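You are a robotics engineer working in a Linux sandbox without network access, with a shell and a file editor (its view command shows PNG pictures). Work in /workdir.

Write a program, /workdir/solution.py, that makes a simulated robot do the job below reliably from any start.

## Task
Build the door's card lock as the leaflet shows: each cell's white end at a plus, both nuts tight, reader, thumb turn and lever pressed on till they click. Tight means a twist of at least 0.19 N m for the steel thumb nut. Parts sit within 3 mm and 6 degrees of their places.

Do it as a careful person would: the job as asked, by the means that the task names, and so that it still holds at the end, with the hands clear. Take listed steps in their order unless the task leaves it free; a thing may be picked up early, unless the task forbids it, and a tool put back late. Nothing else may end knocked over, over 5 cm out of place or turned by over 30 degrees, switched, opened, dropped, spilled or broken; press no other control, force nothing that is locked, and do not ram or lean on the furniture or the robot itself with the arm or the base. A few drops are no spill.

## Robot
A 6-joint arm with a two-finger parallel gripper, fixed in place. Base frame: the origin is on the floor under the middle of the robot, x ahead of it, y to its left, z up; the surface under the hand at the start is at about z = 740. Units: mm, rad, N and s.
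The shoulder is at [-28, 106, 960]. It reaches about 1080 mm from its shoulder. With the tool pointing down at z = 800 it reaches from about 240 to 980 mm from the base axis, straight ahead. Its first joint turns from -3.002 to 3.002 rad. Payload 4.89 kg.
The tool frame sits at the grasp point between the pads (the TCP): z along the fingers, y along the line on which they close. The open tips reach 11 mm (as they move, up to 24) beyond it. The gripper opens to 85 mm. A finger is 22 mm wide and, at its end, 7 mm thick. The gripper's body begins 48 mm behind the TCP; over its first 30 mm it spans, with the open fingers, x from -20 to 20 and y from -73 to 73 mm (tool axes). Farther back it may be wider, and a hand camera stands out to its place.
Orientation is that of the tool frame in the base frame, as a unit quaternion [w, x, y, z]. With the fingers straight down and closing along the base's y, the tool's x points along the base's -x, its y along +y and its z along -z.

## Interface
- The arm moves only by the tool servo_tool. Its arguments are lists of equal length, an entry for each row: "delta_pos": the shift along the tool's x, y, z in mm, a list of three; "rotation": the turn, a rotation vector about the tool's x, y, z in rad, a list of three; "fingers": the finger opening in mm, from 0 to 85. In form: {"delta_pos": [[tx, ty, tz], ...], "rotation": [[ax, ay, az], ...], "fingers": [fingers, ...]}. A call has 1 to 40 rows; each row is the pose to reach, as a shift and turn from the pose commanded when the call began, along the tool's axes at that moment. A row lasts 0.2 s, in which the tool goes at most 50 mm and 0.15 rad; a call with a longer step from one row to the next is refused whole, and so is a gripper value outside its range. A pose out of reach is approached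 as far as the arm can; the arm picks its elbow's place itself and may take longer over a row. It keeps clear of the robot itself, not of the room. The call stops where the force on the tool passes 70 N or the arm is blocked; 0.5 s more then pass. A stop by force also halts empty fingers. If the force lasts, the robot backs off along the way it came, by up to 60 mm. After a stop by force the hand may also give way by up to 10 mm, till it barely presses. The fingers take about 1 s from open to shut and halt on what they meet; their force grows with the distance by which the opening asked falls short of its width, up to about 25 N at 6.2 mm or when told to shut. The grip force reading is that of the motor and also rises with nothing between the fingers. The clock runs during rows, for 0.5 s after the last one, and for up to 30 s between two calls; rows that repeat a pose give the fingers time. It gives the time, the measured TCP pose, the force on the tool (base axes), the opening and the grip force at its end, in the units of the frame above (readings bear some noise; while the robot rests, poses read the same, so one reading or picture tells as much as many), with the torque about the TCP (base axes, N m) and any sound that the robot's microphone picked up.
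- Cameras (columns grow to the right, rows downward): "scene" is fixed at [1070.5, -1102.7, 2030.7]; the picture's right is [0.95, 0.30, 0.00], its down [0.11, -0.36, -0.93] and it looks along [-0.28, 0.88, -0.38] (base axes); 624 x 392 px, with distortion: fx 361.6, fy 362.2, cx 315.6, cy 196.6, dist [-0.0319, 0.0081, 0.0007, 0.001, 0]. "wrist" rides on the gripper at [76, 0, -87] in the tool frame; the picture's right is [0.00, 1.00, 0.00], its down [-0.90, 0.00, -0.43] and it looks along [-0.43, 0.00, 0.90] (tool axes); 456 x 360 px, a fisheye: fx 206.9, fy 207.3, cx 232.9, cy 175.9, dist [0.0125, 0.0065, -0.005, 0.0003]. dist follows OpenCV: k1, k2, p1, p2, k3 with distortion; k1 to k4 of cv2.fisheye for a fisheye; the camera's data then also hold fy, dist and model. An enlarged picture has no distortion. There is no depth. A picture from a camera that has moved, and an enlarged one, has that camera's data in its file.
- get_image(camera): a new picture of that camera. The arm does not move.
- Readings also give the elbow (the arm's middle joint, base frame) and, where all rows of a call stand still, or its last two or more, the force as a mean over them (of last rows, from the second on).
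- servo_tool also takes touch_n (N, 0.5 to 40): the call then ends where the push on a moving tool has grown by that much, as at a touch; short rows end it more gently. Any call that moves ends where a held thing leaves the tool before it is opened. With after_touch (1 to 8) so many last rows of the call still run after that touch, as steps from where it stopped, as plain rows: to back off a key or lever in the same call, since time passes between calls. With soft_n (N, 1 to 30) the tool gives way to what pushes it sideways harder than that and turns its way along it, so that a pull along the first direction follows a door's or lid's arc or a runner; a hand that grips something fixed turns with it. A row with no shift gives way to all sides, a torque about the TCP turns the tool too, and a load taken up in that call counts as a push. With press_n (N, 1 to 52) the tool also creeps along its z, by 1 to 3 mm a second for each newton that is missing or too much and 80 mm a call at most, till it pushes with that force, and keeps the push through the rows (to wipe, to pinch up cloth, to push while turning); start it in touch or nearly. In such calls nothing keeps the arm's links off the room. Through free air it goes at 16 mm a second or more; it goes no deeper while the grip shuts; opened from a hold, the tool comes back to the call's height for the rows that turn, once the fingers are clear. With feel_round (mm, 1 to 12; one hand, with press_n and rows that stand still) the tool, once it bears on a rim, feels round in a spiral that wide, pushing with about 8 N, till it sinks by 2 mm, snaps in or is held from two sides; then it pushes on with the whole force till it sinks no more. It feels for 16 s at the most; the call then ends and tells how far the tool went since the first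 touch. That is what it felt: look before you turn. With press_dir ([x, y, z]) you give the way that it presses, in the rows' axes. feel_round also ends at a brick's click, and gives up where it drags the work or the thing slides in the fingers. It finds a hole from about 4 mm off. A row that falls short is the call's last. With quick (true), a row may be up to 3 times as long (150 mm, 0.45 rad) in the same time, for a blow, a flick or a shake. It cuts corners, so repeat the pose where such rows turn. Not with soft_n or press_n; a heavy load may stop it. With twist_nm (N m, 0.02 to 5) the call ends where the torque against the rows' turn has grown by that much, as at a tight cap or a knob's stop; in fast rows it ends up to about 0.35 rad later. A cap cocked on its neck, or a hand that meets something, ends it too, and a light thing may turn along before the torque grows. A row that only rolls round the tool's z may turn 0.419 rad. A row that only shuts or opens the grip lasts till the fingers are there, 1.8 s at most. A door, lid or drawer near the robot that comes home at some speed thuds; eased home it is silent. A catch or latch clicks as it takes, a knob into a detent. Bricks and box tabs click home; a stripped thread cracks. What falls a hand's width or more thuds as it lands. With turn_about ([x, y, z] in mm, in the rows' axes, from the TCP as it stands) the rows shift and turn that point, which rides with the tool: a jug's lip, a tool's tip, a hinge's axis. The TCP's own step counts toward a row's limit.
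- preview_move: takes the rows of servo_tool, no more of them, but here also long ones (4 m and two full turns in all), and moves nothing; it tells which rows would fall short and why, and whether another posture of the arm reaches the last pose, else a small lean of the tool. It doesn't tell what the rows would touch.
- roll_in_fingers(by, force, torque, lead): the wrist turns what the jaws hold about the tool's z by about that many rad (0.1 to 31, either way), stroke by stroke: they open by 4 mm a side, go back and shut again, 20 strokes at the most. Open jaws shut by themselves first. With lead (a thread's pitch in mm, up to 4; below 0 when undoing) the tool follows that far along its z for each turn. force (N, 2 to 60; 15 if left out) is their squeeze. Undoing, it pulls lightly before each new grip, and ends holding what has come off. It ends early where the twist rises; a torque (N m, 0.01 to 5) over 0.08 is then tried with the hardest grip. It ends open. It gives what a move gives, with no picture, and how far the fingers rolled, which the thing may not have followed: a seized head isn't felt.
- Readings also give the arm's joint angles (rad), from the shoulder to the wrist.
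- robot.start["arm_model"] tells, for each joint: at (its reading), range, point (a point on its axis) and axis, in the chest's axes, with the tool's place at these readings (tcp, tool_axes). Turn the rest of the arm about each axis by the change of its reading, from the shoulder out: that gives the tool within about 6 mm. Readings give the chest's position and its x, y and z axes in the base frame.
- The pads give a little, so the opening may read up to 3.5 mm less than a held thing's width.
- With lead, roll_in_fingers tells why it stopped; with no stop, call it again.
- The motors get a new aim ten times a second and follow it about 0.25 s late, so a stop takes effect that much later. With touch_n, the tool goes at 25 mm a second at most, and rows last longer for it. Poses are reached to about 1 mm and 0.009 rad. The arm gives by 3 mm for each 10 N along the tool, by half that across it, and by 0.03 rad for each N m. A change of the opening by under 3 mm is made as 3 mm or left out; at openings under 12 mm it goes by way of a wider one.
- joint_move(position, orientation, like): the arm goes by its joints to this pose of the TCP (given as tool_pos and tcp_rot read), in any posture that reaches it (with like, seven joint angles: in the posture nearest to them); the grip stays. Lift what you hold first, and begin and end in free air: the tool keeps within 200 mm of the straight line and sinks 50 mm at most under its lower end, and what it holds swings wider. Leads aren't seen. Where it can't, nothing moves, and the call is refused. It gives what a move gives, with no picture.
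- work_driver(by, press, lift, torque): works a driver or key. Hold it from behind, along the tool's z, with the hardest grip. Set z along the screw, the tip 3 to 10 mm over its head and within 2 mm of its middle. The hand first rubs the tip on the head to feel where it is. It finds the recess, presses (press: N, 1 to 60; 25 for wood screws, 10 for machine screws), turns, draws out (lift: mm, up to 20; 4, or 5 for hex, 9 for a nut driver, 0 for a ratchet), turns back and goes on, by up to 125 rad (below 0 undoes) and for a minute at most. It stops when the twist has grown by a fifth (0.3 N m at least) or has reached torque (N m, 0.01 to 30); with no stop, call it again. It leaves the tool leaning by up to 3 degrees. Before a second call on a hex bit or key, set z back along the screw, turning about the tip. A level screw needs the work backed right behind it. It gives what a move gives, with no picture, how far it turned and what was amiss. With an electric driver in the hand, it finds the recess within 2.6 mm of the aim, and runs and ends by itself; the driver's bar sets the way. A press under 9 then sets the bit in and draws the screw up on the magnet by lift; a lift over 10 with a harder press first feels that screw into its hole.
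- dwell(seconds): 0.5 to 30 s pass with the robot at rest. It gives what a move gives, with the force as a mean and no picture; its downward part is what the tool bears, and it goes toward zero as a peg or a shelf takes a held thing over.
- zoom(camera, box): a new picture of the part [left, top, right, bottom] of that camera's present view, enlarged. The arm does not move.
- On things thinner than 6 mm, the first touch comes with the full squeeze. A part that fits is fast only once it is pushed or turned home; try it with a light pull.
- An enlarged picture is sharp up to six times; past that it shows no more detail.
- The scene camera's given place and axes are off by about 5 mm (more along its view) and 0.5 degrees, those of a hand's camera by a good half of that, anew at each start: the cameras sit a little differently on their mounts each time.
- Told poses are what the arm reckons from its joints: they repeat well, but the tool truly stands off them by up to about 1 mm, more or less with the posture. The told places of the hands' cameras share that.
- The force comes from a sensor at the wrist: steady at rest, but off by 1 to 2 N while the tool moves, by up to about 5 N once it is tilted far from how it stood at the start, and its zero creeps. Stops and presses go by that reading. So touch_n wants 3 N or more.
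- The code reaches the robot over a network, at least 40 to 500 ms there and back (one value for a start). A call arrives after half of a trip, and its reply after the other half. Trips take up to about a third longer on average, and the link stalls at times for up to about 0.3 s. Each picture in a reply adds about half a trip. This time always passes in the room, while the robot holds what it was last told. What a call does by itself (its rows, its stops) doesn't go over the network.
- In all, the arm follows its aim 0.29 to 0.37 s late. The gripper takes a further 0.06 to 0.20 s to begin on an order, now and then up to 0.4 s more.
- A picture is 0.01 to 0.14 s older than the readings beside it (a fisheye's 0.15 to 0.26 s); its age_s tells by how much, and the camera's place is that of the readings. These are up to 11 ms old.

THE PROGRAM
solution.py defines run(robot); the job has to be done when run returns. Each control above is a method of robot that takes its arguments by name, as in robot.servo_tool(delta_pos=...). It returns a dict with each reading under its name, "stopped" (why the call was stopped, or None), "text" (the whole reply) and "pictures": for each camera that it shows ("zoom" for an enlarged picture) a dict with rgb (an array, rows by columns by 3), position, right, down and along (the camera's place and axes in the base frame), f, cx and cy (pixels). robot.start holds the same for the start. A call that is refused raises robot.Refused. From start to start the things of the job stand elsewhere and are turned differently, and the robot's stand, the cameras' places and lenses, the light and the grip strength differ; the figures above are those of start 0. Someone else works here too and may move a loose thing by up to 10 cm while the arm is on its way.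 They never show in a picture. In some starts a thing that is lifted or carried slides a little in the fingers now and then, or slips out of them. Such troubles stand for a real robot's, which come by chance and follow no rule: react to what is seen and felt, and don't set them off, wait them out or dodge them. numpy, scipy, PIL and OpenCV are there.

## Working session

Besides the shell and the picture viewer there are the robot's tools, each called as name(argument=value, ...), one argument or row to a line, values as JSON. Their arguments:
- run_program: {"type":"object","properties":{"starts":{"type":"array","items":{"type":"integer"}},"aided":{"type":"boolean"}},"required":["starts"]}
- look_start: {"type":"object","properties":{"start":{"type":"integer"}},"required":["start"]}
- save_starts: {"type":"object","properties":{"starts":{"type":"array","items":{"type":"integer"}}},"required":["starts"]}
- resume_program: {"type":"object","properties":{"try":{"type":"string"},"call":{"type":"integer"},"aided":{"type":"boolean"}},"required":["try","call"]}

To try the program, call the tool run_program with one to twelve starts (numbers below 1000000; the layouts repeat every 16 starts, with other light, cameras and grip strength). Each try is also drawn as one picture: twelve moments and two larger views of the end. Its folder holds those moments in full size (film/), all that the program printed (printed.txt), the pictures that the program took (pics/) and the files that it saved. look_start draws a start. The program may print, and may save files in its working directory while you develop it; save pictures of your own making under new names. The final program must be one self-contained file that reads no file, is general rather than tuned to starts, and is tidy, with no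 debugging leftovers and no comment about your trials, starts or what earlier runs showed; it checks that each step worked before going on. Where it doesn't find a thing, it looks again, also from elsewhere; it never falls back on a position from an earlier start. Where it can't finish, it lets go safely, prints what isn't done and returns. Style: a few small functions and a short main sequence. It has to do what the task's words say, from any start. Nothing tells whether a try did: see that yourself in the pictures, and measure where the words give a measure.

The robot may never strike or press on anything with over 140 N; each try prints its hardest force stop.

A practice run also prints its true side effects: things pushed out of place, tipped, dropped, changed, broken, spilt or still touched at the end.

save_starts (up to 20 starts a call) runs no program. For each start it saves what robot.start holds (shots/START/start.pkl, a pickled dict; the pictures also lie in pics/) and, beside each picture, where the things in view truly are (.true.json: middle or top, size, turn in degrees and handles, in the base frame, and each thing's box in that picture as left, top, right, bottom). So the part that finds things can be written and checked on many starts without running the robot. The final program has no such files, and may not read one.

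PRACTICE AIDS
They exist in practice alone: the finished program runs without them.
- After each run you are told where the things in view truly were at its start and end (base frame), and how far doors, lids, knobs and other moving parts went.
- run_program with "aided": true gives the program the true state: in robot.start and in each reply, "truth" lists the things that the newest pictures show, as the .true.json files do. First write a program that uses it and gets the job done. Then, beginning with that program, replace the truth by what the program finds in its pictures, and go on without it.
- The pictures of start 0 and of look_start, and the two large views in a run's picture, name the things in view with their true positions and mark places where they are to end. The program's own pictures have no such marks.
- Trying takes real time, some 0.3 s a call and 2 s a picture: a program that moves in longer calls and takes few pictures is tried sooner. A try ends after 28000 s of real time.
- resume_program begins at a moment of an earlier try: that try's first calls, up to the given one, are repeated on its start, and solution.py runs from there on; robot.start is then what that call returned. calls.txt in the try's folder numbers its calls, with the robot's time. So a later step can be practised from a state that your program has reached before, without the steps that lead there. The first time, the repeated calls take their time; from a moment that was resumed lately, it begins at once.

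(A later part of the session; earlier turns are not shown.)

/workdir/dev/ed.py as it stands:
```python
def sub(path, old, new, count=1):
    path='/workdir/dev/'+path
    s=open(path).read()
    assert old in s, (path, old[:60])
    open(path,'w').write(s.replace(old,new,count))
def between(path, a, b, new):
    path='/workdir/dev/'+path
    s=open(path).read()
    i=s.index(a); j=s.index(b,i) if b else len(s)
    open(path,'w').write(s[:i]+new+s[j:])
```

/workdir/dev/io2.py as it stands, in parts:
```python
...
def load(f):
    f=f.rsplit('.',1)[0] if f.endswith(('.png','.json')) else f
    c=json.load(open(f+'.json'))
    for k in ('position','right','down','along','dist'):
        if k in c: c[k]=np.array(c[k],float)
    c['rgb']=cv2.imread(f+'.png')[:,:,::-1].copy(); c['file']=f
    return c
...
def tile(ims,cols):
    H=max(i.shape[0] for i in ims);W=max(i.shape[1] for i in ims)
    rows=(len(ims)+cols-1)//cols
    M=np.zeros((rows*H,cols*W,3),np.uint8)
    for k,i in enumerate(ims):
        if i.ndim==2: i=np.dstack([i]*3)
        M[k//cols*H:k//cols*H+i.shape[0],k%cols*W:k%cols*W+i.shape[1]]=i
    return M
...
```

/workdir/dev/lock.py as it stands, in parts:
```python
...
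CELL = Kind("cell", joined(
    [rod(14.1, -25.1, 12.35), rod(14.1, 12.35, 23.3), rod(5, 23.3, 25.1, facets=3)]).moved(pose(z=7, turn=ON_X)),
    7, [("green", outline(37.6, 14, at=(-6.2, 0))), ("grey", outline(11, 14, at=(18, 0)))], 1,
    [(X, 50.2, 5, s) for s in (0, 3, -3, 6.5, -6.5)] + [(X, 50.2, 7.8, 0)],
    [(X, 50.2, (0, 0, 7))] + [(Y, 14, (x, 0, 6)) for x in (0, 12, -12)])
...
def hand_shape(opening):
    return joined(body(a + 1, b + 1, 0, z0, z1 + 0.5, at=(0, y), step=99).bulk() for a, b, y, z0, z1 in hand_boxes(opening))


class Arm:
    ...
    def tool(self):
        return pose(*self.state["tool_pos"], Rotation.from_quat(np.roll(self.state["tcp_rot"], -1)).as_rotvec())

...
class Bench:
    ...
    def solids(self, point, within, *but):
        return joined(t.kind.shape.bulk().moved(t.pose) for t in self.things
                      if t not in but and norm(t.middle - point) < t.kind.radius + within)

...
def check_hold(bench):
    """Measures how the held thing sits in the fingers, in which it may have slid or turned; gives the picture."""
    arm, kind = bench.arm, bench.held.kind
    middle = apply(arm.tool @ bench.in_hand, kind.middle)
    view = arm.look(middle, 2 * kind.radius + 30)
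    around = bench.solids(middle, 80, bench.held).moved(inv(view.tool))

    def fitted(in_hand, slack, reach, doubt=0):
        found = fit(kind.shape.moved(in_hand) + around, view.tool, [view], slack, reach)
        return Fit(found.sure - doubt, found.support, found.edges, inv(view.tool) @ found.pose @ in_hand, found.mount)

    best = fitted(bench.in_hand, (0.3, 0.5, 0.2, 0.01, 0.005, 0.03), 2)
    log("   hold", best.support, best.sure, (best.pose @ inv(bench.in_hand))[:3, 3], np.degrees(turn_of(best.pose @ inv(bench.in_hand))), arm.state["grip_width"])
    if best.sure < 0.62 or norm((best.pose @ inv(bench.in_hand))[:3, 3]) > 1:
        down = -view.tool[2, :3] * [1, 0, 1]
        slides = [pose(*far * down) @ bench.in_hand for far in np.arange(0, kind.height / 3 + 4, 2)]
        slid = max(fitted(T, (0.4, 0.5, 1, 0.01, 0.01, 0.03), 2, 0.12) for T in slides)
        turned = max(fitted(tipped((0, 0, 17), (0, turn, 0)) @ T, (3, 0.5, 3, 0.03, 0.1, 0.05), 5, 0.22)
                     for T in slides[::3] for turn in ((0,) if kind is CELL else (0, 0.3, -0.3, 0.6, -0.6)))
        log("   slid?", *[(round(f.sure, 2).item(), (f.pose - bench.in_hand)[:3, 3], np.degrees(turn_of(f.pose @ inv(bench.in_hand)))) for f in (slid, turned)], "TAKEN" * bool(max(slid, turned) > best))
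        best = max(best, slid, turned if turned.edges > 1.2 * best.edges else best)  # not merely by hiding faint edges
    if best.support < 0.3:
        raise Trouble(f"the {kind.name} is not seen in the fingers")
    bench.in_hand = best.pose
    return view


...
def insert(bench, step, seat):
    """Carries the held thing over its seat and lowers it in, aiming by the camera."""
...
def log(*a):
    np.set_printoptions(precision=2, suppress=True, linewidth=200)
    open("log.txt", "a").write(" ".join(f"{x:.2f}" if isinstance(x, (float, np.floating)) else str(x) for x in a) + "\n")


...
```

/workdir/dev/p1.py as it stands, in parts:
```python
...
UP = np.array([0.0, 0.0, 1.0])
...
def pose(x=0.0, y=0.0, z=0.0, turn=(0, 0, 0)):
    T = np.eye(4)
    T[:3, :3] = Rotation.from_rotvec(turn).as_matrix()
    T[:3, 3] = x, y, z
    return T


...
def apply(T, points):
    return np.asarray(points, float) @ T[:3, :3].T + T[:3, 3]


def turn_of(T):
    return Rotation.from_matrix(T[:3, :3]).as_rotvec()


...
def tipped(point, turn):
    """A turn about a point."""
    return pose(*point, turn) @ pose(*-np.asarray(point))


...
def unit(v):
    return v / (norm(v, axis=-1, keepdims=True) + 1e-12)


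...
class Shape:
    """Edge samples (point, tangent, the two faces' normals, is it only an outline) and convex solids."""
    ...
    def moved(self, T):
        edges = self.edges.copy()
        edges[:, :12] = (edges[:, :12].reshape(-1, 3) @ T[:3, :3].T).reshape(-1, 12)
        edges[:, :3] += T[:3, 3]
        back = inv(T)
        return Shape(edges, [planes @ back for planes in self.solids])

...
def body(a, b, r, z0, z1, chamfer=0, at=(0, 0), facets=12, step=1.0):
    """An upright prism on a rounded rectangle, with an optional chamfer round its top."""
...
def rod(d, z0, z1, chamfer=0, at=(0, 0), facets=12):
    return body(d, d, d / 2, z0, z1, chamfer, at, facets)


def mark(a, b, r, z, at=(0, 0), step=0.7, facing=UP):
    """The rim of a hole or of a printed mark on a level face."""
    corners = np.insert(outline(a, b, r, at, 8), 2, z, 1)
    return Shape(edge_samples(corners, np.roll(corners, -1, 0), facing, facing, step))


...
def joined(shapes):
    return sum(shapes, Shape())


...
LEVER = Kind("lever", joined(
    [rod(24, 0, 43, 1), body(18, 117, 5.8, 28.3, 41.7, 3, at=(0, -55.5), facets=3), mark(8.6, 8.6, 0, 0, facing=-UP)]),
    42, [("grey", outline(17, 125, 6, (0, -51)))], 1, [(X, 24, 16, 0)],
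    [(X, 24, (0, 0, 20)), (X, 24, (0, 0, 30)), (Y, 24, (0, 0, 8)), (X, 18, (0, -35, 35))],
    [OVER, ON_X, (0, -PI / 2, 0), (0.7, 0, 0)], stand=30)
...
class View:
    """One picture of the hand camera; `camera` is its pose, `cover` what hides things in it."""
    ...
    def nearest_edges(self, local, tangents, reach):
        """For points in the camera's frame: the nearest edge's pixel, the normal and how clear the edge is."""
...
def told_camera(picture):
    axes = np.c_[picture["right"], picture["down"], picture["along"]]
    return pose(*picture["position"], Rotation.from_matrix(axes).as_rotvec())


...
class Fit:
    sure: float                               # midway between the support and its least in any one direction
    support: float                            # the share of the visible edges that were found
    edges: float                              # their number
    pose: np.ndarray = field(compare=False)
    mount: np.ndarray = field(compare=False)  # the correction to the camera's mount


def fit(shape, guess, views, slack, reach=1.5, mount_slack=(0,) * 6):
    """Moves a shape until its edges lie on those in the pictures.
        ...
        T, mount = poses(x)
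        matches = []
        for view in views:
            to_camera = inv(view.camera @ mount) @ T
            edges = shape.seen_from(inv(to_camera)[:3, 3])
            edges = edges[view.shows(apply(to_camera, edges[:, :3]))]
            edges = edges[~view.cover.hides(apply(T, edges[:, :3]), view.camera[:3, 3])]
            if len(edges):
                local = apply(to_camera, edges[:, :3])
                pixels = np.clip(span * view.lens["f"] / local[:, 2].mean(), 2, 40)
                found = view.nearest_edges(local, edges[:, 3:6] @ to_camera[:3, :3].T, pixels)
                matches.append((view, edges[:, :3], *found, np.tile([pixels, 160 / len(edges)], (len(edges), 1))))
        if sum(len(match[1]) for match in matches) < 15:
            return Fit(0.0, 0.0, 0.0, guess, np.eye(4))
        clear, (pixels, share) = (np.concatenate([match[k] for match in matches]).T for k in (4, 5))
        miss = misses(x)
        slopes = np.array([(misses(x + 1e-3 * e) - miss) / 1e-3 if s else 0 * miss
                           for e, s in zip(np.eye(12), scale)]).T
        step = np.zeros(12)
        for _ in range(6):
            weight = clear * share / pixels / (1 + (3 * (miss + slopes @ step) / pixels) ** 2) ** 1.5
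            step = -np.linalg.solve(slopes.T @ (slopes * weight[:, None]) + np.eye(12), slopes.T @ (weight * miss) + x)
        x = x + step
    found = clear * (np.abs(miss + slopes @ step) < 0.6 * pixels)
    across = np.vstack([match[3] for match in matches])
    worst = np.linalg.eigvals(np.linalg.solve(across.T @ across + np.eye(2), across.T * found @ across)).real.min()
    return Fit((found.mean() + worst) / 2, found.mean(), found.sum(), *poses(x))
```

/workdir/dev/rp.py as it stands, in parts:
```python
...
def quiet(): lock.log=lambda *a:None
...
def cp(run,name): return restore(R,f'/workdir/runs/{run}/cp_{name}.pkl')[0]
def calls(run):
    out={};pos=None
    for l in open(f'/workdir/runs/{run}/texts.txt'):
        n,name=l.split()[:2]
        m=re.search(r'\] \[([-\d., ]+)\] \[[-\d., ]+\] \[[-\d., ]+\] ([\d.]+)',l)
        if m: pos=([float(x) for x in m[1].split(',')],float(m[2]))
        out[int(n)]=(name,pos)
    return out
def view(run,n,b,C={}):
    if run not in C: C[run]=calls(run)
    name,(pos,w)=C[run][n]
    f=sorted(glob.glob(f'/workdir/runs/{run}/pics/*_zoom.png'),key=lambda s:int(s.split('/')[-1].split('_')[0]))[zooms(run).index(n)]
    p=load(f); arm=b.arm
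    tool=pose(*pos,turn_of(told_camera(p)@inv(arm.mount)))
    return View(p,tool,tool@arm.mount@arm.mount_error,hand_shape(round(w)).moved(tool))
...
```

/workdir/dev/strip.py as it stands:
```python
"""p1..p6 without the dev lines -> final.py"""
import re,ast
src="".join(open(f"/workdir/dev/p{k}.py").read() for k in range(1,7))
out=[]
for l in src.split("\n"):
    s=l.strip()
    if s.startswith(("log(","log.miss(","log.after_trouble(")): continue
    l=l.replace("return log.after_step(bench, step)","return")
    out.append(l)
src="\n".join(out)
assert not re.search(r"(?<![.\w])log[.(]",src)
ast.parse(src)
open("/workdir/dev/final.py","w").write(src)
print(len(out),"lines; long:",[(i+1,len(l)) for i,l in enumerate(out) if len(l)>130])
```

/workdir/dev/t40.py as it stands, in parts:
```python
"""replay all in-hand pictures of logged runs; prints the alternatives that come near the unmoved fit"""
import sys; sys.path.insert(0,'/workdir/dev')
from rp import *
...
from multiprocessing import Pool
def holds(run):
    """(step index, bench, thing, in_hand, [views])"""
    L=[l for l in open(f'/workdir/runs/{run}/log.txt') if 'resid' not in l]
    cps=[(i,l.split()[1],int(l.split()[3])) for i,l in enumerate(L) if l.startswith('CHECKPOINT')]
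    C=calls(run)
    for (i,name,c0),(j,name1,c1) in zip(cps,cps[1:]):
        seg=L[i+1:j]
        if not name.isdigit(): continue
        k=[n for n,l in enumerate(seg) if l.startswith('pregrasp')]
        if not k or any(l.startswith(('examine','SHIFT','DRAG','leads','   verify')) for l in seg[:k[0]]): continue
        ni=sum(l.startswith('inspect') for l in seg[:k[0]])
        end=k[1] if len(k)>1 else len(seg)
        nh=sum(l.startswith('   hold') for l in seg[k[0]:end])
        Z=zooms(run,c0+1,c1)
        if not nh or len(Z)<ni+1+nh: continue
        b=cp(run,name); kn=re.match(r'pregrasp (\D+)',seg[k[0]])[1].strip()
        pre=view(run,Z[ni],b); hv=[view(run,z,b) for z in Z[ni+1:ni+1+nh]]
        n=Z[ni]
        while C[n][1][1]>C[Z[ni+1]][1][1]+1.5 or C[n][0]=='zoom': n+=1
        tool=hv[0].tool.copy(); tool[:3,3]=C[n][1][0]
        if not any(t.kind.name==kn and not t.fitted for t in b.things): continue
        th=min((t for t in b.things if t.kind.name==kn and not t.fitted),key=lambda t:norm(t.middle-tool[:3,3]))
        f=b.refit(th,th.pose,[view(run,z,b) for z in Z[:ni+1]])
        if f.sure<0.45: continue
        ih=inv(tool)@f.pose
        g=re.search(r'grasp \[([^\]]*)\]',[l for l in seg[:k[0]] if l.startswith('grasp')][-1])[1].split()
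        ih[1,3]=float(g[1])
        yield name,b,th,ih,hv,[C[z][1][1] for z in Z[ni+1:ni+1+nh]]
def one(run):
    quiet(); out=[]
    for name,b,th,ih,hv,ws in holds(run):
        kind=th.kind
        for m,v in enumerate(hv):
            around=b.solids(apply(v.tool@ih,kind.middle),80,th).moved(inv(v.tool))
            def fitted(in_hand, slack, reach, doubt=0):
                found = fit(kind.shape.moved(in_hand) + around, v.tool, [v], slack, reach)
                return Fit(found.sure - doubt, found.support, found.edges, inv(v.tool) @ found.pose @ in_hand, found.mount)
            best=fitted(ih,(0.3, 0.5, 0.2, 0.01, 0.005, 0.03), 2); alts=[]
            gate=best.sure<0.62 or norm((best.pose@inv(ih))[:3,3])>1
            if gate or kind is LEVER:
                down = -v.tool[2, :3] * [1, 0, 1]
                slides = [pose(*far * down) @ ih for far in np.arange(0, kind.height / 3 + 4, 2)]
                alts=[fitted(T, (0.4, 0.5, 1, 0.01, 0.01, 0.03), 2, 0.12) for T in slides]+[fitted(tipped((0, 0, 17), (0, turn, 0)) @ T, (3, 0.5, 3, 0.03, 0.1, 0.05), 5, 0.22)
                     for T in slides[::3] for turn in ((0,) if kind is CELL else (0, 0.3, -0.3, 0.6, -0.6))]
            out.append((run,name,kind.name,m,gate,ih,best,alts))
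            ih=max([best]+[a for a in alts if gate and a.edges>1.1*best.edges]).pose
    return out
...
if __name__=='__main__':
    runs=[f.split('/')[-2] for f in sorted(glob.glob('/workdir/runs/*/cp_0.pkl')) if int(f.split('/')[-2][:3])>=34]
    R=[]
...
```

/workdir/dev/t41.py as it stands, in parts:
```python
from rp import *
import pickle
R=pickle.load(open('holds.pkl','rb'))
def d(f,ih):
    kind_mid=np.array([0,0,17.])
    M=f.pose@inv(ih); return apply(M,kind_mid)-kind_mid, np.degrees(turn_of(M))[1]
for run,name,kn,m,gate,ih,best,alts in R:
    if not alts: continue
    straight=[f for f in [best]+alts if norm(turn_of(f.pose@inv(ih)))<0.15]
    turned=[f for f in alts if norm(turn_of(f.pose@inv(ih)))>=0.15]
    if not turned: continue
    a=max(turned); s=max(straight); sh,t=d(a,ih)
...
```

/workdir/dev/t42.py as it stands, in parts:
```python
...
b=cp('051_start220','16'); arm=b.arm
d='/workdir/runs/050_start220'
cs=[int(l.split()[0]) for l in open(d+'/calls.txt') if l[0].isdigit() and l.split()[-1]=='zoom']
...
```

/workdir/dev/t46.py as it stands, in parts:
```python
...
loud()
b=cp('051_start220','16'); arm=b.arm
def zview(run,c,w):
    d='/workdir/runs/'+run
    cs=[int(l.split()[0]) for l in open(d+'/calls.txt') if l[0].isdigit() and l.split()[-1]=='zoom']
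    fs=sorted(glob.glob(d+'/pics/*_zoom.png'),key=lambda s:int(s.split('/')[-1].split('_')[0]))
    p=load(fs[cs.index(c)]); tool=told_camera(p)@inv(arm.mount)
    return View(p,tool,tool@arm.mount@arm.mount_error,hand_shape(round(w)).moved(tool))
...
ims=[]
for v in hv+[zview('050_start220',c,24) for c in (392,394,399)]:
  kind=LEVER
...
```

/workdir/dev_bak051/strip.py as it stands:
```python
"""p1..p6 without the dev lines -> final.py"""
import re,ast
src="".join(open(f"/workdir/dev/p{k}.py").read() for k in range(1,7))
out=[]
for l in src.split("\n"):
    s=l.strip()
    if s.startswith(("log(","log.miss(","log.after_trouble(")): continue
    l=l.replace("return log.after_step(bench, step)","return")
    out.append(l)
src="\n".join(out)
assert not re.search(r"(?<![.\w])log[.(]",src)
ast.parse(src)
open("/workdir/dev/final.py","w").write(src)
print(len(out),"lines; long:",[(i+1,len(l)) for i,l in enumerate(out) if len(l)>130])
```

View /workdir/pics/m.png

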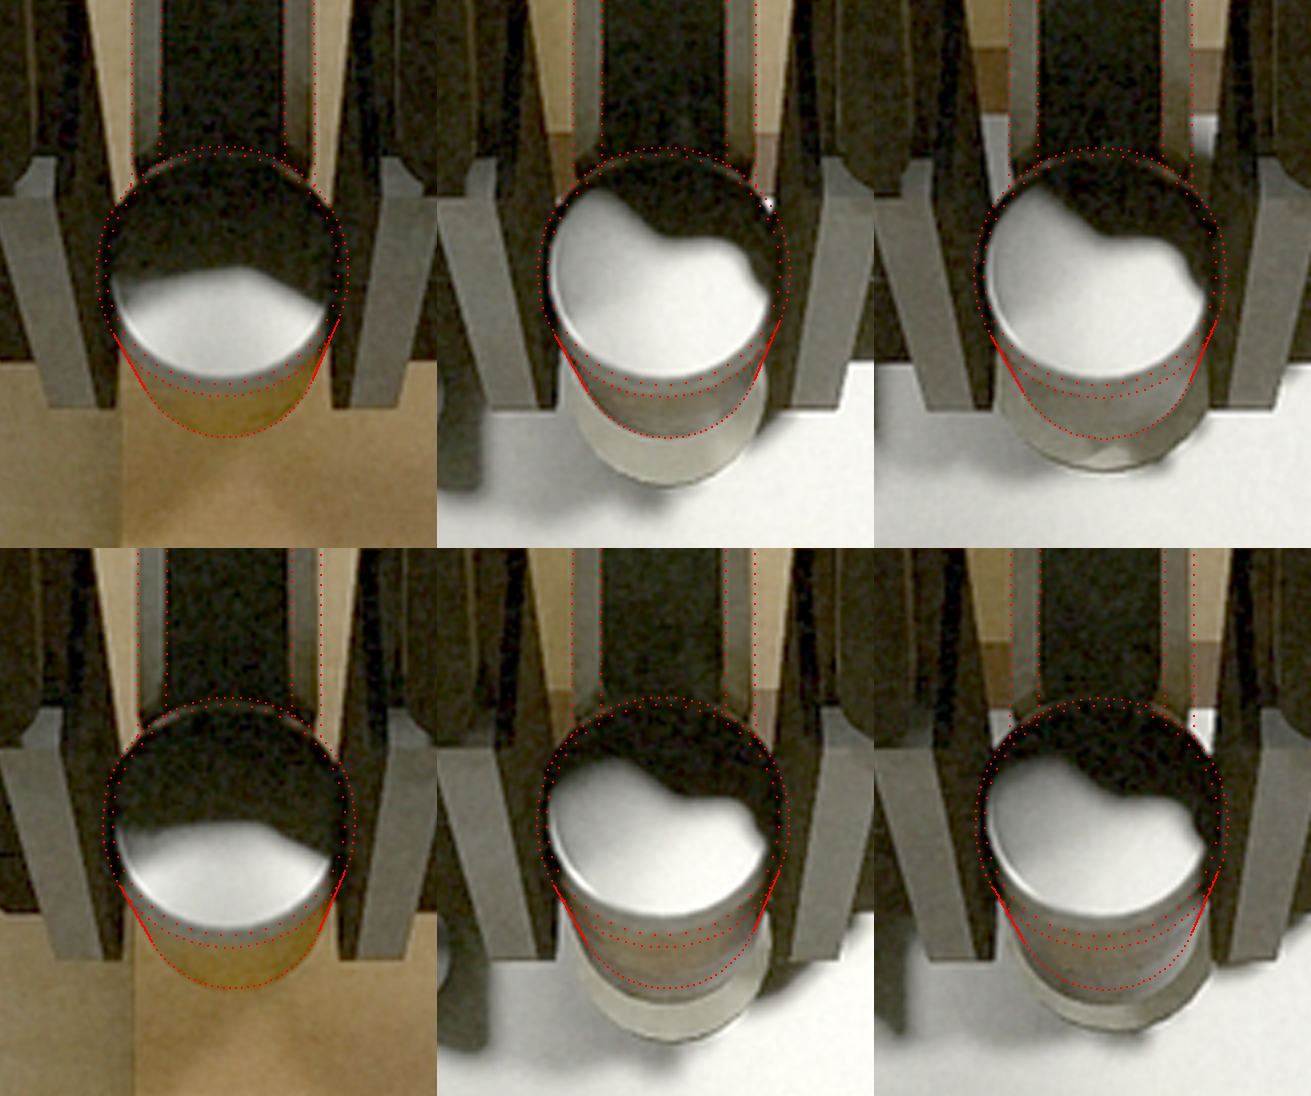

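```bash
cd /workdir/dev && python - <<'E'
from ed import *
sub('p1.py','''                local = apply(to_camera, edges[:, :3])
                pixels = np.clip(span * view.lens["f"] / local[:, 2].mean(), 2, 40)
                found = view.nearest_edges(local, edges[:, 3:6] @ to_camera[:3, :3].T, pixels)
                matches.append((view, edges[:, :3], *found, np.tile([pixels, 160 / len(edges)], (len(edges), 1))))
''','''                local, tangents = apply(to_camera, edges[:, :3]), edges[:, 3:6] @ to_camera[:3, :3].T
                pixels = np.clip(span * view.lens["f"] / local[:, 2].mean(), 2, 40)
                weights = np.broadcast_arrays(pixels, 160 / len(edges), norm(np.cross(unit(local), tangents), axis=1))
                matches.append((view, edges[:, :3], *view.nearest_edges(local, tangents, pixels), np.transpose(weights)))
''')
sub('p1.py','clear, (pixels, share) =','clear, (pixels, share, side_on) =')
sub('p1.py','found.sum(), *poses','found @ side_on, *poses')
sub('p1.py','    edges: float                              # their number\n','    length: float                             # how long those are in the pictures\n')
sub('p5.py','found.support, found.edges,','found.support, found.length,')
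sub('p5.py','turned.edges > 1.2 * best.edges','turned.length > 1.2 * best.length')
E
cat p[0-9].py > lock.py; sed -i 's/\.edges\b/.length/g' t40.py t41.py
cat > t47.py <<'E'
import sys; sys.path.insert(0,'/workdir/dev')
from rp import *
import t40,pickle
quiet()
D=[]
for f in sorted(glob.glob('/workdir/runs/*/cp_0.pkl')):
    run=f.split('/')[-2]
    if int(run[:3])<34: continue
    try:
        for name,b,th,ih,hv,ws in t40.holds(run,'16'):
            if th.kind is LEVER: D.append((run,ih,hv,[b.solids(apply(v.tool@ih,LEVER.middle),80,th).moved(inv(v.tool)) for v in hv]))
    except Exception as e: print(run,repr(e))
pickle.dump(D,open('levers.pkl','wb')); print(len(D))
E
sed -i 's/def holds(run):/def holds(run,only=None):/; s/if not name.isdigit(): continue/if not name.isdigit() or only and name!=only: continue/' t40.py
python t47.py
cat > t48.py <<'E'
from rp import *
import pickle
D=pickle.load(open('levers.pkl','rb'))
for h,c in ((43,1),(43,1.25),(43,1.5),(43,1.75),(43,2),(43.5,1.5),(43.5,2),(42.5,1.5),(44,2)):
    S=joined([rod(24, 0, h, c), body(18, 117, 5.8, 28.3, 41.7, 3, at=(0, -55.5), facets=3), mark(8.6, 8.6, 0, 0, facing=-UP)])
    F=[fit(S.moved(ih)+ar[0],hv[0].tool,hv[:1],(0.3, 0.5, 0.2, 0.01, 0.005, 0.03), 2) for run,ih,hv,ar in D]
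    print(h,c,np.median([[f.support,f.sure] for f in F],0).round(3),np.mean([[f.support,f.sure] for f in F],0).round(3).tolist())
E
python t48.py
```

```text
40
43 1 [0.85 0.73] [0.814, 0.726]
43 1.25 [0.88 0.77] [0.831, 0.748]
43 1.5 [0.89 0.8 ] [0.843, 0.776]
43 1.75 [0.88 0.74] [0.827, 0.727]
43 2 [0.84 0.65] [0.798, 0.645]
43.5 1.5 [0.88 0.81] [0.837, 0.768]
43.5 2 [0.86 0.72] [0.816, 0.707]
42.5 1.5 [0.84 0.64] [0.812, 0.649]
44 2 [0.85 0.71] [0.808, 0.693]
```

```bash
cd /workdir/dev && python - <<'E'
from ed import *
sub('p1.py','[rod(24, 0, 43, 1), body(18, 117','[rod(24, 0, 43, 1.5), body(18, 117')
E
cat p[0-9].py > lock.py; cat > t49.py <<'E'
from rp import *
import pickle
from multiprocessing import Pool
D=pickle.load(open('levers.pkl','rb'))
b=cp('051_start220','16'); arm=b.arm
d='/workdir/runs/050_start220'
cs=[int(l.split()[0]) for l in open(d+'/calls.txt') if l[0].isdigit() and l.split()[-1]=='zoom']
fs=sorted(glob.glob(d+'/pics/*_zoom.png'),key=lambda s:int(s.split('/')[-1].split('_')[0]))
def zview(c,w=24):
    p=load(fs[cs.index(c)]); tool=told_camera(p)@inv(arm.mount)
    return View(p,tool,tool@arm.mount@arm.mount_error,hand_shape(round(w)).moved(tool))
D.append(('050_start220',D[-1][1],[zview(c) for c in (392,394,399)],[Shape()]*3))
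kind=LEVER
def one(x):
    run,ih,hv,ar=x; out=[]
    for m,(v,around) in enumerate(zip(hv,ar)):
        def fitted(in_hand, slack, reach, doubt=0):
            found = fit(kind.shape.moved(in_hand) + around, v.tool, [v], slack, reach)
            return Fit(found.sure - doubt, found.support, found.length, inv(v.tool) @ found.pose @ in_hand, found.mount)
        best=fitted(ih,(0.3, 0.5, 0.2, 0.01, 0.005, 0.03), 2)
        down = -v.tool[2, :3] * [1, 0, 1]
        slides = [pose(*far * down) @ ih for far in np.arange(0, kind.height / 3 + 4, 2)]
        slid=[fitted(T, (0.4, 0.5, 1, 0.01, 0.01, 0.03), 2, 0.12) for T in slides]
        turned=[fitted(tipped((0, 0, 17), (0, turn, 0)) @ T, (3, 0.5, 3, 0.03, 0.1, 0.05), 5, 0.22) for T in slides[::3] for turn in (0, 0.3, -0.3, 0.6, -0.6,0.1,-0.1)]
        out.append((run,m,ih,best,slid,turned))
        gate=best.sure<0.62 or norm((best.pose@inv(ih))[:3,3])>1
        ih=max([best]+(slid+[t for t in turned if t.length>1.1*best.length] if gate else [])).pose
    return out
with Pool(2) as p: R=sum(p.map(one,D,1),[])
pickle.dump(R,open('lev2.pkl','wb'))
E
OMP_NUM_THREADS=1 python t49.py; cat > t50.py <<'E'
from rp import *
import pickle
R=pickle.load(open('lev2.pkl','rb'))
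def s(f,ih,best):
    M=f.pose@inv(ih); sh=(f.pose-ih)[:3,3]
    return f"{f.support:.2f}/{f.sure:.2f} x{f.length/best.length:.2f} foot {sh[0]:.1f},{sh[2]:.1f} {np.degrees(turn_of(M))[1]:.0f}deg"
for run,m,ih,best,slid,turned in R:
    a=max(turned); l=max(turned,key=lambda f:f.length)
    if best.sure<0.68 or a.sure>best.sure-0.1:
        print(f"{run[:3]}_{run[9:]}#{m} un {best.support:.2f}/{best.sure:.2f} | slid {s(max(slid),ih,best)} | surest {s(a,ih,best)} | longest {s(l,ih,best)}")
print(len(R))
E
python t50.py
```

```text
034_37#0 un 0.39/0.32 | slid 0.50/0.33 x1.43 foot 1.8,7.6 -0deg | surest 0.89/0.61 x3.11 foot -8.1,2.5 -18deg | longest 0.89/0.61 x3.11 foot -8.1,2.5 -18deg
034_41#1 un 0.79/0.68 | slid 0.79/0.57 x1.00 foot -0.3,-0.0 -0deg | surest 0.79/0.48 x1.01 foot -0.7,0.5 -0deg | longest 0.79/0.48 x1.01 foot -0.7,0.5 -0deg
034_41#2 un 0.79/0.68 | slid 0.80/0.57 x0.99 foot 0.8,-0.6 1deg | surest 0.80/0.47 x0.99 foot 0.4,-0.4 1deg | longest 0.80/0.47 x0.99 foot 0.4,-0.4 1deg
034_42#2 un 0.69/0.64 | slid 0.86/0.72 x1.27 foot -0.7,0.8 -1deg | surest 0.87/0.63 x1.30 foot -0.8,-0.3 -3deg | longest 0.87/0.63 x1.30 foot -0.8,-0.3 -3deg
034_43#0 un 0.69/0.65 | slid 0.69/0.55 x1.04 foot -0.9,1.0 -0deg | surest 0.78/0.53 x1.01 foot -1.1,1.5 3deg | longest 0.68/0.43 x1.04 foot -1.4,1.7 -0deg
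034_43#2 un 0.60/0.59 | slid 0.65/0.51 x0.89 foot -1.3,1.6 -0deg | surest 0.76/0.48 x0.90 foot -13.3,2.8 -12deg | longest 0.65/0.42 x1.00 foot 7.3,0.3 11deg
034_44#1 un 0.66/0.64 | slid 0.86/0.73 x1.46 foot -2.6,7.7 -0deg | surest 0.85/0.62 x1.40 foot -2.6,7.1 -1deg | longest 0.83/0.54 x1.56 foot 1.7,5.3 4deg
034_44#2 un 0.68/0.65 | slid 0.87/0.74 x1.50 foot -2.9,9.1 -0deg | surest 0.95/0.72 x1.72 foot 2.4,5.1 3deg | longest 0.95/0.72 x1.72 foot 2.4,5.1 3deg
034_44#3 un 0.34/0.18 | slid 0.36/0.07 x1.06 foot -0.6,1.9 0deg | surest 0.88/0.58 x2.67 foot 16.4,-10.4 25deg | longest 0.89/0.58 x2.69 foot 16.5,-10.7 25deg
035_51#2 un 0.63/0.61 | slid 0.67/0.53 x0.84 foot -1.3,1.7 -0deg | surest 0.76/0.49 x0.83 foot -8.3,1.8 -5deg | longest 0.71/0.48 x0.96 foot 6.8,-1.1 9deg
035_57#1 un 0.52/0.46 | slid 0.74/0.47 x1.53 foot -0.9,2.0 -1deg | surest 0.85/0.49 x1.79 foot -1.7,1.0 -3deg | longest 0.86/0.49 x1.79 foot -1.6,0.8 -3deg
035_57#2 un 0.75/0.67 | slid 0.81/0.54 x1.11 foot -0.4,0.7 -1deg | surest 0.83/0.51 x1.13 foot -0.3,-0.5 -2deg | longest 0.83/0.51 x1.13 foot -0.3,-0.5 -2deg
035_60#0 un 0.77/0.73 | slid 0.77/0.62 x1.03 foot -0.7,1.1 0deg | surest 0.87/0.63 x0.82 foot -10.1,-1.2 -10deg | longest 0.72/0.46 x0.95 foot -0.2,0.3 3deg
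038_56#1 un 0.54/0.51 | slid 0.62/0.49 x1.24 foot -0.4,2.0 -0deg | surest 0.85/0.61 x1.79 foot -2.0,1.6 -4deg | longest 0.85/0.61 x1.79 foot -2.0,1.6 -4deg
038_56#2 un 0.81/0.68 | slid 0.83/0.60 x1.01 foot -0.3,-0.4 -0deg | surest 0.84/0.55 x1.05 foot 0.0,-1.7 -2deg | longest 0.84/0.55 x1.05 foot 0.0,-1.7 -2deg
038_65#0 un 0.83/0.62 | slid 0.88/0.72 x1.06 foot -0.4,-0.5 -0deg | surest 0.89/0.64 x1.07 foot -0.5,-0.5 -0deg | longest 0.88/0.62 x1.07 foot -0.6,-0.3 -0deg
038_65#1 un 0.84/0.67 | slid 0.85/0.65 x1.03 foot -0.5,-0.1 -0deg | surest 0.86/0.57 x1.05 foot -0.9,-0.1 -0deg | longest 0.86/0.57 x1.06 foot -0.9,-0.4 -1deg
038_67#2 un 0.70/0.66 | slid 0.71/0.56 x0.87 foot -1.2,1.6 -0deg | surest 0.72/0.45 x0.84 foot -11.5,2.2 -8deg | longest 0.71/0.44 x0.98 foot 0.1,-0.4 2deg
038_68#2 un 0.70/0.68 | slid 0.74/0.58 x0.86 foot -0.6,0.9 0deg | surest 0.74/0.47 x0.80 foot -12.9,2.5 -12deg | longest 0.67/0.45 x0.99 foot -0.4,0.5 0deg
038_69#0 un 0.51/0.48 | slid 0.75/0.43 x1.60 foot 1.3,3.7 0deg | surest 0.85/0.55 x1.80 foot -1.6,0.4 -3deg | longest 0.85/0.55 x1.80 foot -1.6,0.4 -3deg
038_69#1 un 0.18/0.17 | slid 0.23/0.09 x1.37 foot 2.8,12.4 0deg | surest 0.79/0.53 x5.77 foot -14.9,0.7 -42deg | longest 0.79/0.53 x5.77 foot -14.9,0.7 -42deg
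038_75#2 un 0.69/0.67 | slid 0.70/0.56 x0.86 foot -1.3,1.6 -0deg | surest 0.80/0.56 x0.87 foot -11.9,2.0 -11deg | longest 0.70/0.47 x1.02 foot -0.5,0.5 -0deg
040_76#0 un 0.77/0.72 | slid 0.77/0.59 x1.00 foot -0.1,0.2 -0deg | surest 0.85/0.62 x0.82 foot -10.2,-0.4 -10deg | longest 0.75/0.50 x1.00 foot 0.0,0.1 3deg
040_76#2 un 0.78/0.74 | slid 0.78/0.62 x1.00 foot -0.0,0.1 0deg | surest 0.87/0.64 x0.86 foot -10.1,-0.7 -10deg | longest 0.78/0.50 x0.97 foot 0.1,-0.2 2deg
040_77#1 un 0.51/0.46 | slid 0.61/0.43 x1.28 foot -0.2,2.9 -0deg | surest 0.89/0.60 x1.90 foot -2.4,0.3 -6deg | longest 0.88/0.58 x1.94 foot -1.5,-0.7 -6deg
040_77#2 un 0.56/0.51 | slid 0.78/0.56 x1.57 foot -0.5,4.0 -0deg | surest 0.82/0.53 x1.61 foot -0.5,-0.8 -4deg | longest 0.82/0.53 x1.61 foot -0.5,-0.8 -4deg
040_88#1 un 0.76/0.66 | slid 0.76/0.54 x1.00 foot -0.4,0.1 -0deg | surest 0.78/0.50 x1.03 foot -0.6,-0.2 -1deg | longest 0.78/0.50 x1.03 foot -0.6,-0.2 -1deg
040_94#0 un 0.90/0.73 | slid 0.90/0.60 x1.00 foot -0.2,0.2 -0deg | surest 0.91/0.65 x1.01 foot -4.3,1.6 0deg | longest 0.91/0.57 x1.02 foot -0.7,1.0 0deg
051_220#0 un 0.73/0.68 | slid 0.74/0.57 x1.02 foot -0.7,1.2 0deg | surest 0.83/0.60 x0.84 foot -8.4,-1.0 -8deg | longest 0.68/0.44 x0.98 foot 0.1,-0.0 3deg
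051_220#2 un 0.74/0.67 | slid 0.74/0.56 x1.00 foot 0.1,0.1 0deg | surest 0.83/0.59 x0.84 foot -8.7,-0.9 -8deg | longest 0.70/0.42 x0.96 foot 0.3,-0.2 3deg
050_220#0 un 0.74/0.71 | slid 0.77/0.63 x1.05 foot -0.4,1.2 1deg | surest 0.84/0.62 x0.82 foot -8.6,-0.9 -8deg | longest 0.72/0.49 x0.99 foot -0.2,1.4 3deg
050_220#1 un 0.64/0.50 | slid 0.65/0.42 x0.99 foot -1.3,6.2 1deg | surest 0.74/0.49 x1.25 foot 1.5,1.2 4deg | longest 0.74/0.49 x1.25 foot 1.5,1.2 4deg
050_220#2 un 0.56/0.44 | slid 0.68/0.47 x1.09 foot -1.2,6.3 1deg | surest 0.76/0.46 x1.02 foot -22.0,-0.6 -22deg | longest 0.70/0.44 x1.27 foot 1.7,1.2 7deg
123
```

```bash
cd /workdir/dev && python - <<'E'
from ed import *
between('p5.py','        slid = max(fitted(T, (0.4','    if best.support < 0.3:','''        slid = [fitted(T, (0.4, 0.5, 1, 0.01, 0.01, 0.03), 2, 0.12) for T in slides]
        turned = [fitted(tipped((0, 0, 17), (0, turn, 0)) @ T, (3, 0.5, 3, 0.03, 0.1, 0.05), 5, 0.18)
                  for T in slides[::3] for turn in ((0,) if kind is CELL else (0, 0.3, -0.3, 0.6, -0.6))]
        turned = [f for f in turned if f.length > 1.15 * best.length]  # a turn must do more than hide faint edges
        log("   slid?", *[(round(f.sure, 2).item(), (f.pose - bench.in_hand)[:3, 3], np.degrees(turn_of(f.pose @ inv(bench.in_hand)))) for f in (max(slid), max(turned or slid))], "TAKEN" * bool(max(slid + turned) > best))
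        best = max(best, *slid, *turned)
''')
E
sed -n '/^def check_hold/,/^# ---/p' p5.py; cat p[0-9].py > lock.py
sed -i 's/5, 0.22)/5, 0.18)/; s/ih=max(\[best\]+\[a for a in alts if gate and a.length>1.1\*best.length\]).pose/ih=max([best]+[a for k,a in enumerate(alts) if gate and (k<len(slides) or a.length>1.15*best.length)]).pose/; s/if gate or kind is LEVER:/if gate:/' t40.py; grep -n "ih=max\|0.18" t40.py; time OMP_NUM_THREADS=1 timeout 570 python t40.py 2 2>&1 | tail
```

```text
def check_hold(bench):
    """Measures how the held thing sits in the fingers, in which it may have slid or turned; gives the picture."""
    arm, kind = bench.arm, bench.held.kind
    middle = apply(arm.tool @ bench.in_hand, kind.middle)
    view = arm.look(middle, 2 * kind.radius + 30)
    around = bench.solids(middle, 80, bench.held).moved(inv(view.tool))

    def fitted(in_hand, slack, reach, doubt=0):
        found = fit(kind.shape.moved(in_hand) + around, view.tool, [view], slack, reach)
        return Fit(found.sure - doubt, found.support, found.length, inv(view.tool) @ found.pose @ in_hand, found.mount)

    best = fitted(bench.in_hand, (0.3, 0.5, 0.2, 0.01, 0.005, 0.03), 2)
    log("   hold", best.support, best.sure, (best.pose @ inv(bench.in_hand))[:3, 3], np.degrees(turn_of(best.pose @ inv(bench.in_hand))), arm.state["grip_width"])
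    if best.sure < 0.62 or norm((best.pose @ inv(bench.in_hand))[:3, 3]) > 1:
        down = -view.tool[2, :3] * [1, 0, 1]
        slides = [pose(*far * down) @ bench.in_hand for far in np.arange(0, kind.height / 3 + 4, 2)]
        slid = [fitted(T, (0.4, 0.5, 1, 0.01, 0.01, 0.03), 2, 0.12) for T in slides]
        turned = [fitted(tipped((0, 0, 17), (0, turn, 0)) @ T, (3, 0.5, 3, 0.03, 0.1, 0.05), 5, 0.18)
                  for T in slides[::3] for turn in ((0,) if kind is CELL else (0, 0.3, -0.3, 0.6, -0.6))]
        turned = [f for f in turned if f.length > 1.15 * best.length]  # a turn must do more than hide faint edges
        log("   slid?", *[(round(f.sure, 2).item(), (f.pose - bench.in_hand)[:3, 3], np.degrees(turn_of(f.pose @ inv(bench.in_hand)))) for f in (max(slid), max(turned or slid))], "TAKEN" * bool(max(slid + turned) > best))
        best = max(best, *slid, *turned)
    if best.support < 0.3:
        raise Trouble(f"the {kind.name} is not seen in the fingers")
    bench.in_hand = best.pose
    return view


# ---------------------------------------------------------------- placing
48:                alts=[fitted(T, (0.4, 0.5, 1, 0.01, 0.01, 0.03), 2, 0.12) for T in slides]+[fitted(tipped((0, 0, 17), (0, turn, 0)) @ T, (3, 0.5, 3, 0.03, 0.1, 0.05), 5, 0.18)
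51:            ih=max([best]+[a for k,a in enumerate(alts) if gate and (k<len(slides) or a.length>1.15*best.length)]).pose
1780
real	4m29.638s
user	8m38.748s
sys	0m4.903s
```

```bash
cd /workdir/dev && cat > t51.py <<'E'
from rp import *
import pickle
R=pickle.load(open('holds.pkl','rb'))
K={k.name:k for k in globals().values() if isinstance(k,Kind)}
def s(f,ih,best):
    M=f.pose@inv(ih); sh=(f.pose-ih)[:3,3]
    return f"{f.support:.2f}/{f.sure:.2f} x{f.length/best.length:.2f} foot {sh[0]:.1f},{sh[2]:.1f} {np.degrees(turn_of(M))[1]:.0f}deg"
n=0
for run,name,kn,m,gate,ih,best,alts in R:
    if not alts: continue
    ns=len(np.arange(0,K[kn].height/3+4,2)); slid,turned=alts[:ns],alts[ns:]
    o=max(turned); old=max(best,*slid); old=o if o.sure-0.04>old.sure else old
    new=max(best,*slid,*[f for f in turned if f.length>1.15*best.length])
    n+=new is not best
    if new is not old: print(f"{run[:3]}_{run[9:]} {kn}#{m} un {best.support:.2f}/{best.sure:.2f} | old {s(old,ih,best)} | new {s(new,ih,best)}")
print(n)
E
python t51.py
```

```text
040_80 clutch motor#1 un 0.65/0.61 | old 0.65/0.61 x1.00 foot -0.1,0.1 -0deg | new 0.83/0.63 x1.32 foot -1.9,2.4 1deg
038_65 cell holder#1 un 0.31/0.27 | old 0.79/0.63 x2.52 foot -0.3,4.2 -0deg | new 0.84/0.64 x2.48 foot -0.3,4.1 -0deg
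035_57 lever#1 un 0.52/0.46 | old 0.76/0.52 x1.58 foot -0.9,2.1 -1deg | new 0.85/0.54 x1.81 foot -1.6,1.1 -3deg
41
```

```bash
cd /workdir && python dev/strip.py && cp dev/final.py solution.py && cp solution.py final_053.py && diff final_045.py solution.py; python -m pyflakes solution.py 2>&1 | head
```

```text
1613 lines; long: []
289c289
<     [rod(24, 0, 43, 1), body(18, 117, 5.8, 28.3, 41.7, 3, at=(0, -55.5), facets=3), mark(8.6, 8.6, 0, 0, facing=-UP)]),
---
>     [rod(24, 0, 43, 1.5), body(18, 117, 5.8, 28.3, 41.7, 3, at=(0, -55.5), facets=3), mark(8.6, 8.6, 0, 0, facing=-UP)]),
292c292
<     [OVER, ON_X, (0, -PI / 2, 0)], stand=30)
---
>     [OVER, ON_X, (0, -PI / 2, 0), (0.7, 0, 0)], stand=30)
399a400
>     length: float                             # how long those are in the pictures
431c432
<                 local = apply(to_camera, edges[:, :3])
---
>                 local, tangents = apply(to_camera, edges[:, :3]), edges[:, 3:6] @ to_camera[:3, :3].T
433,434c434,435
<                 found = view.nearest_edges(local, edges[:, 3:6] @ to_camera[:3, :3].T, pixels)
<                 matches.append((view, edges[:, :3], *found, np.tile([pixels, 160 / len(edges)], (len(edges), 1))))
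---
>                 weights = np.broadcast_arrays(pixels, 160 / len(edges), norm(np.cross(unit(local), tangents), axis=1))
>                 matches.append((view, edges[:, :3], *view.nearest_edges(local, tangents, pixels), np.transpose(weights)))
436,437c437,438
<             return Fit(0.0, 0.0, guess, np.eye(4))
<         clear, (pixels, share) = (np.concatenate([match[k] for match in matches]).T for k in (4, 5))
---
>             return Fit(0.0, 0.0, 0.0, guess, np.eye(4))
>         clear, (pixels, share, side_on) = (np.concatenate([match[k] for match in matches]).T for k in (4, 5))
449c450
<     return Fit((found.mean() + worst) / 2, found.mean(), *poses(x))
---
>     return Fit((found.mean() + worst) / 2, found.mean(), found @ side_on, *poses(x))
1202c1203
<         return Fit(found.sure - doubt, found.support, inv(view.tool) @ found.pose @ in_hand, found.mount)
---
>         return Fit(found.sure - doubt, found.support, found.length, inv(view.tool) @ found.pose @ in_hand, found.mount)
1208,1211c1209,1213
<         slid = max(fitted(T, (0.4, 0.5, 1, 0.01, 0.01, 0.03), 2, 0.12) for T in slides)
<         turned = max(fitted(tipped((0, 0, 17), (0, turn, 0)) @ T, (3, 0.5, 3, 0.03, 0.1, 0.05), 5, 0.22)
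<                      for T in slides[::3] for turn in ((0,) if kind is CELL else (0, 0.3, -0.3, 0.6, -0.6)))
<         best = max(best, slid, turned)
---
>         slid = [fitted(T, (0.4, 0.5, 1, 0.01, 0.01, 0.03), 2, 0.12) for T in slides]
>         turned = [fitted(tipped((0, 0, 17), (0, turn, 0)) @ T, (3, 0.5, 3, 0.03, 0.1, 0.05), 5, 0.18)
>                   for T in slides[::3] for turn in ((0,) if kind is CELL else (0, 0.3, -0.3, 0.6, -0.6))]
>         turned = [f for f in turned if f.length > 1.15 * best.length]  # a turn must do more than hide faint edges
>         best = max(best, *slid, *turned)
python3.13: No module named pyflakes
```

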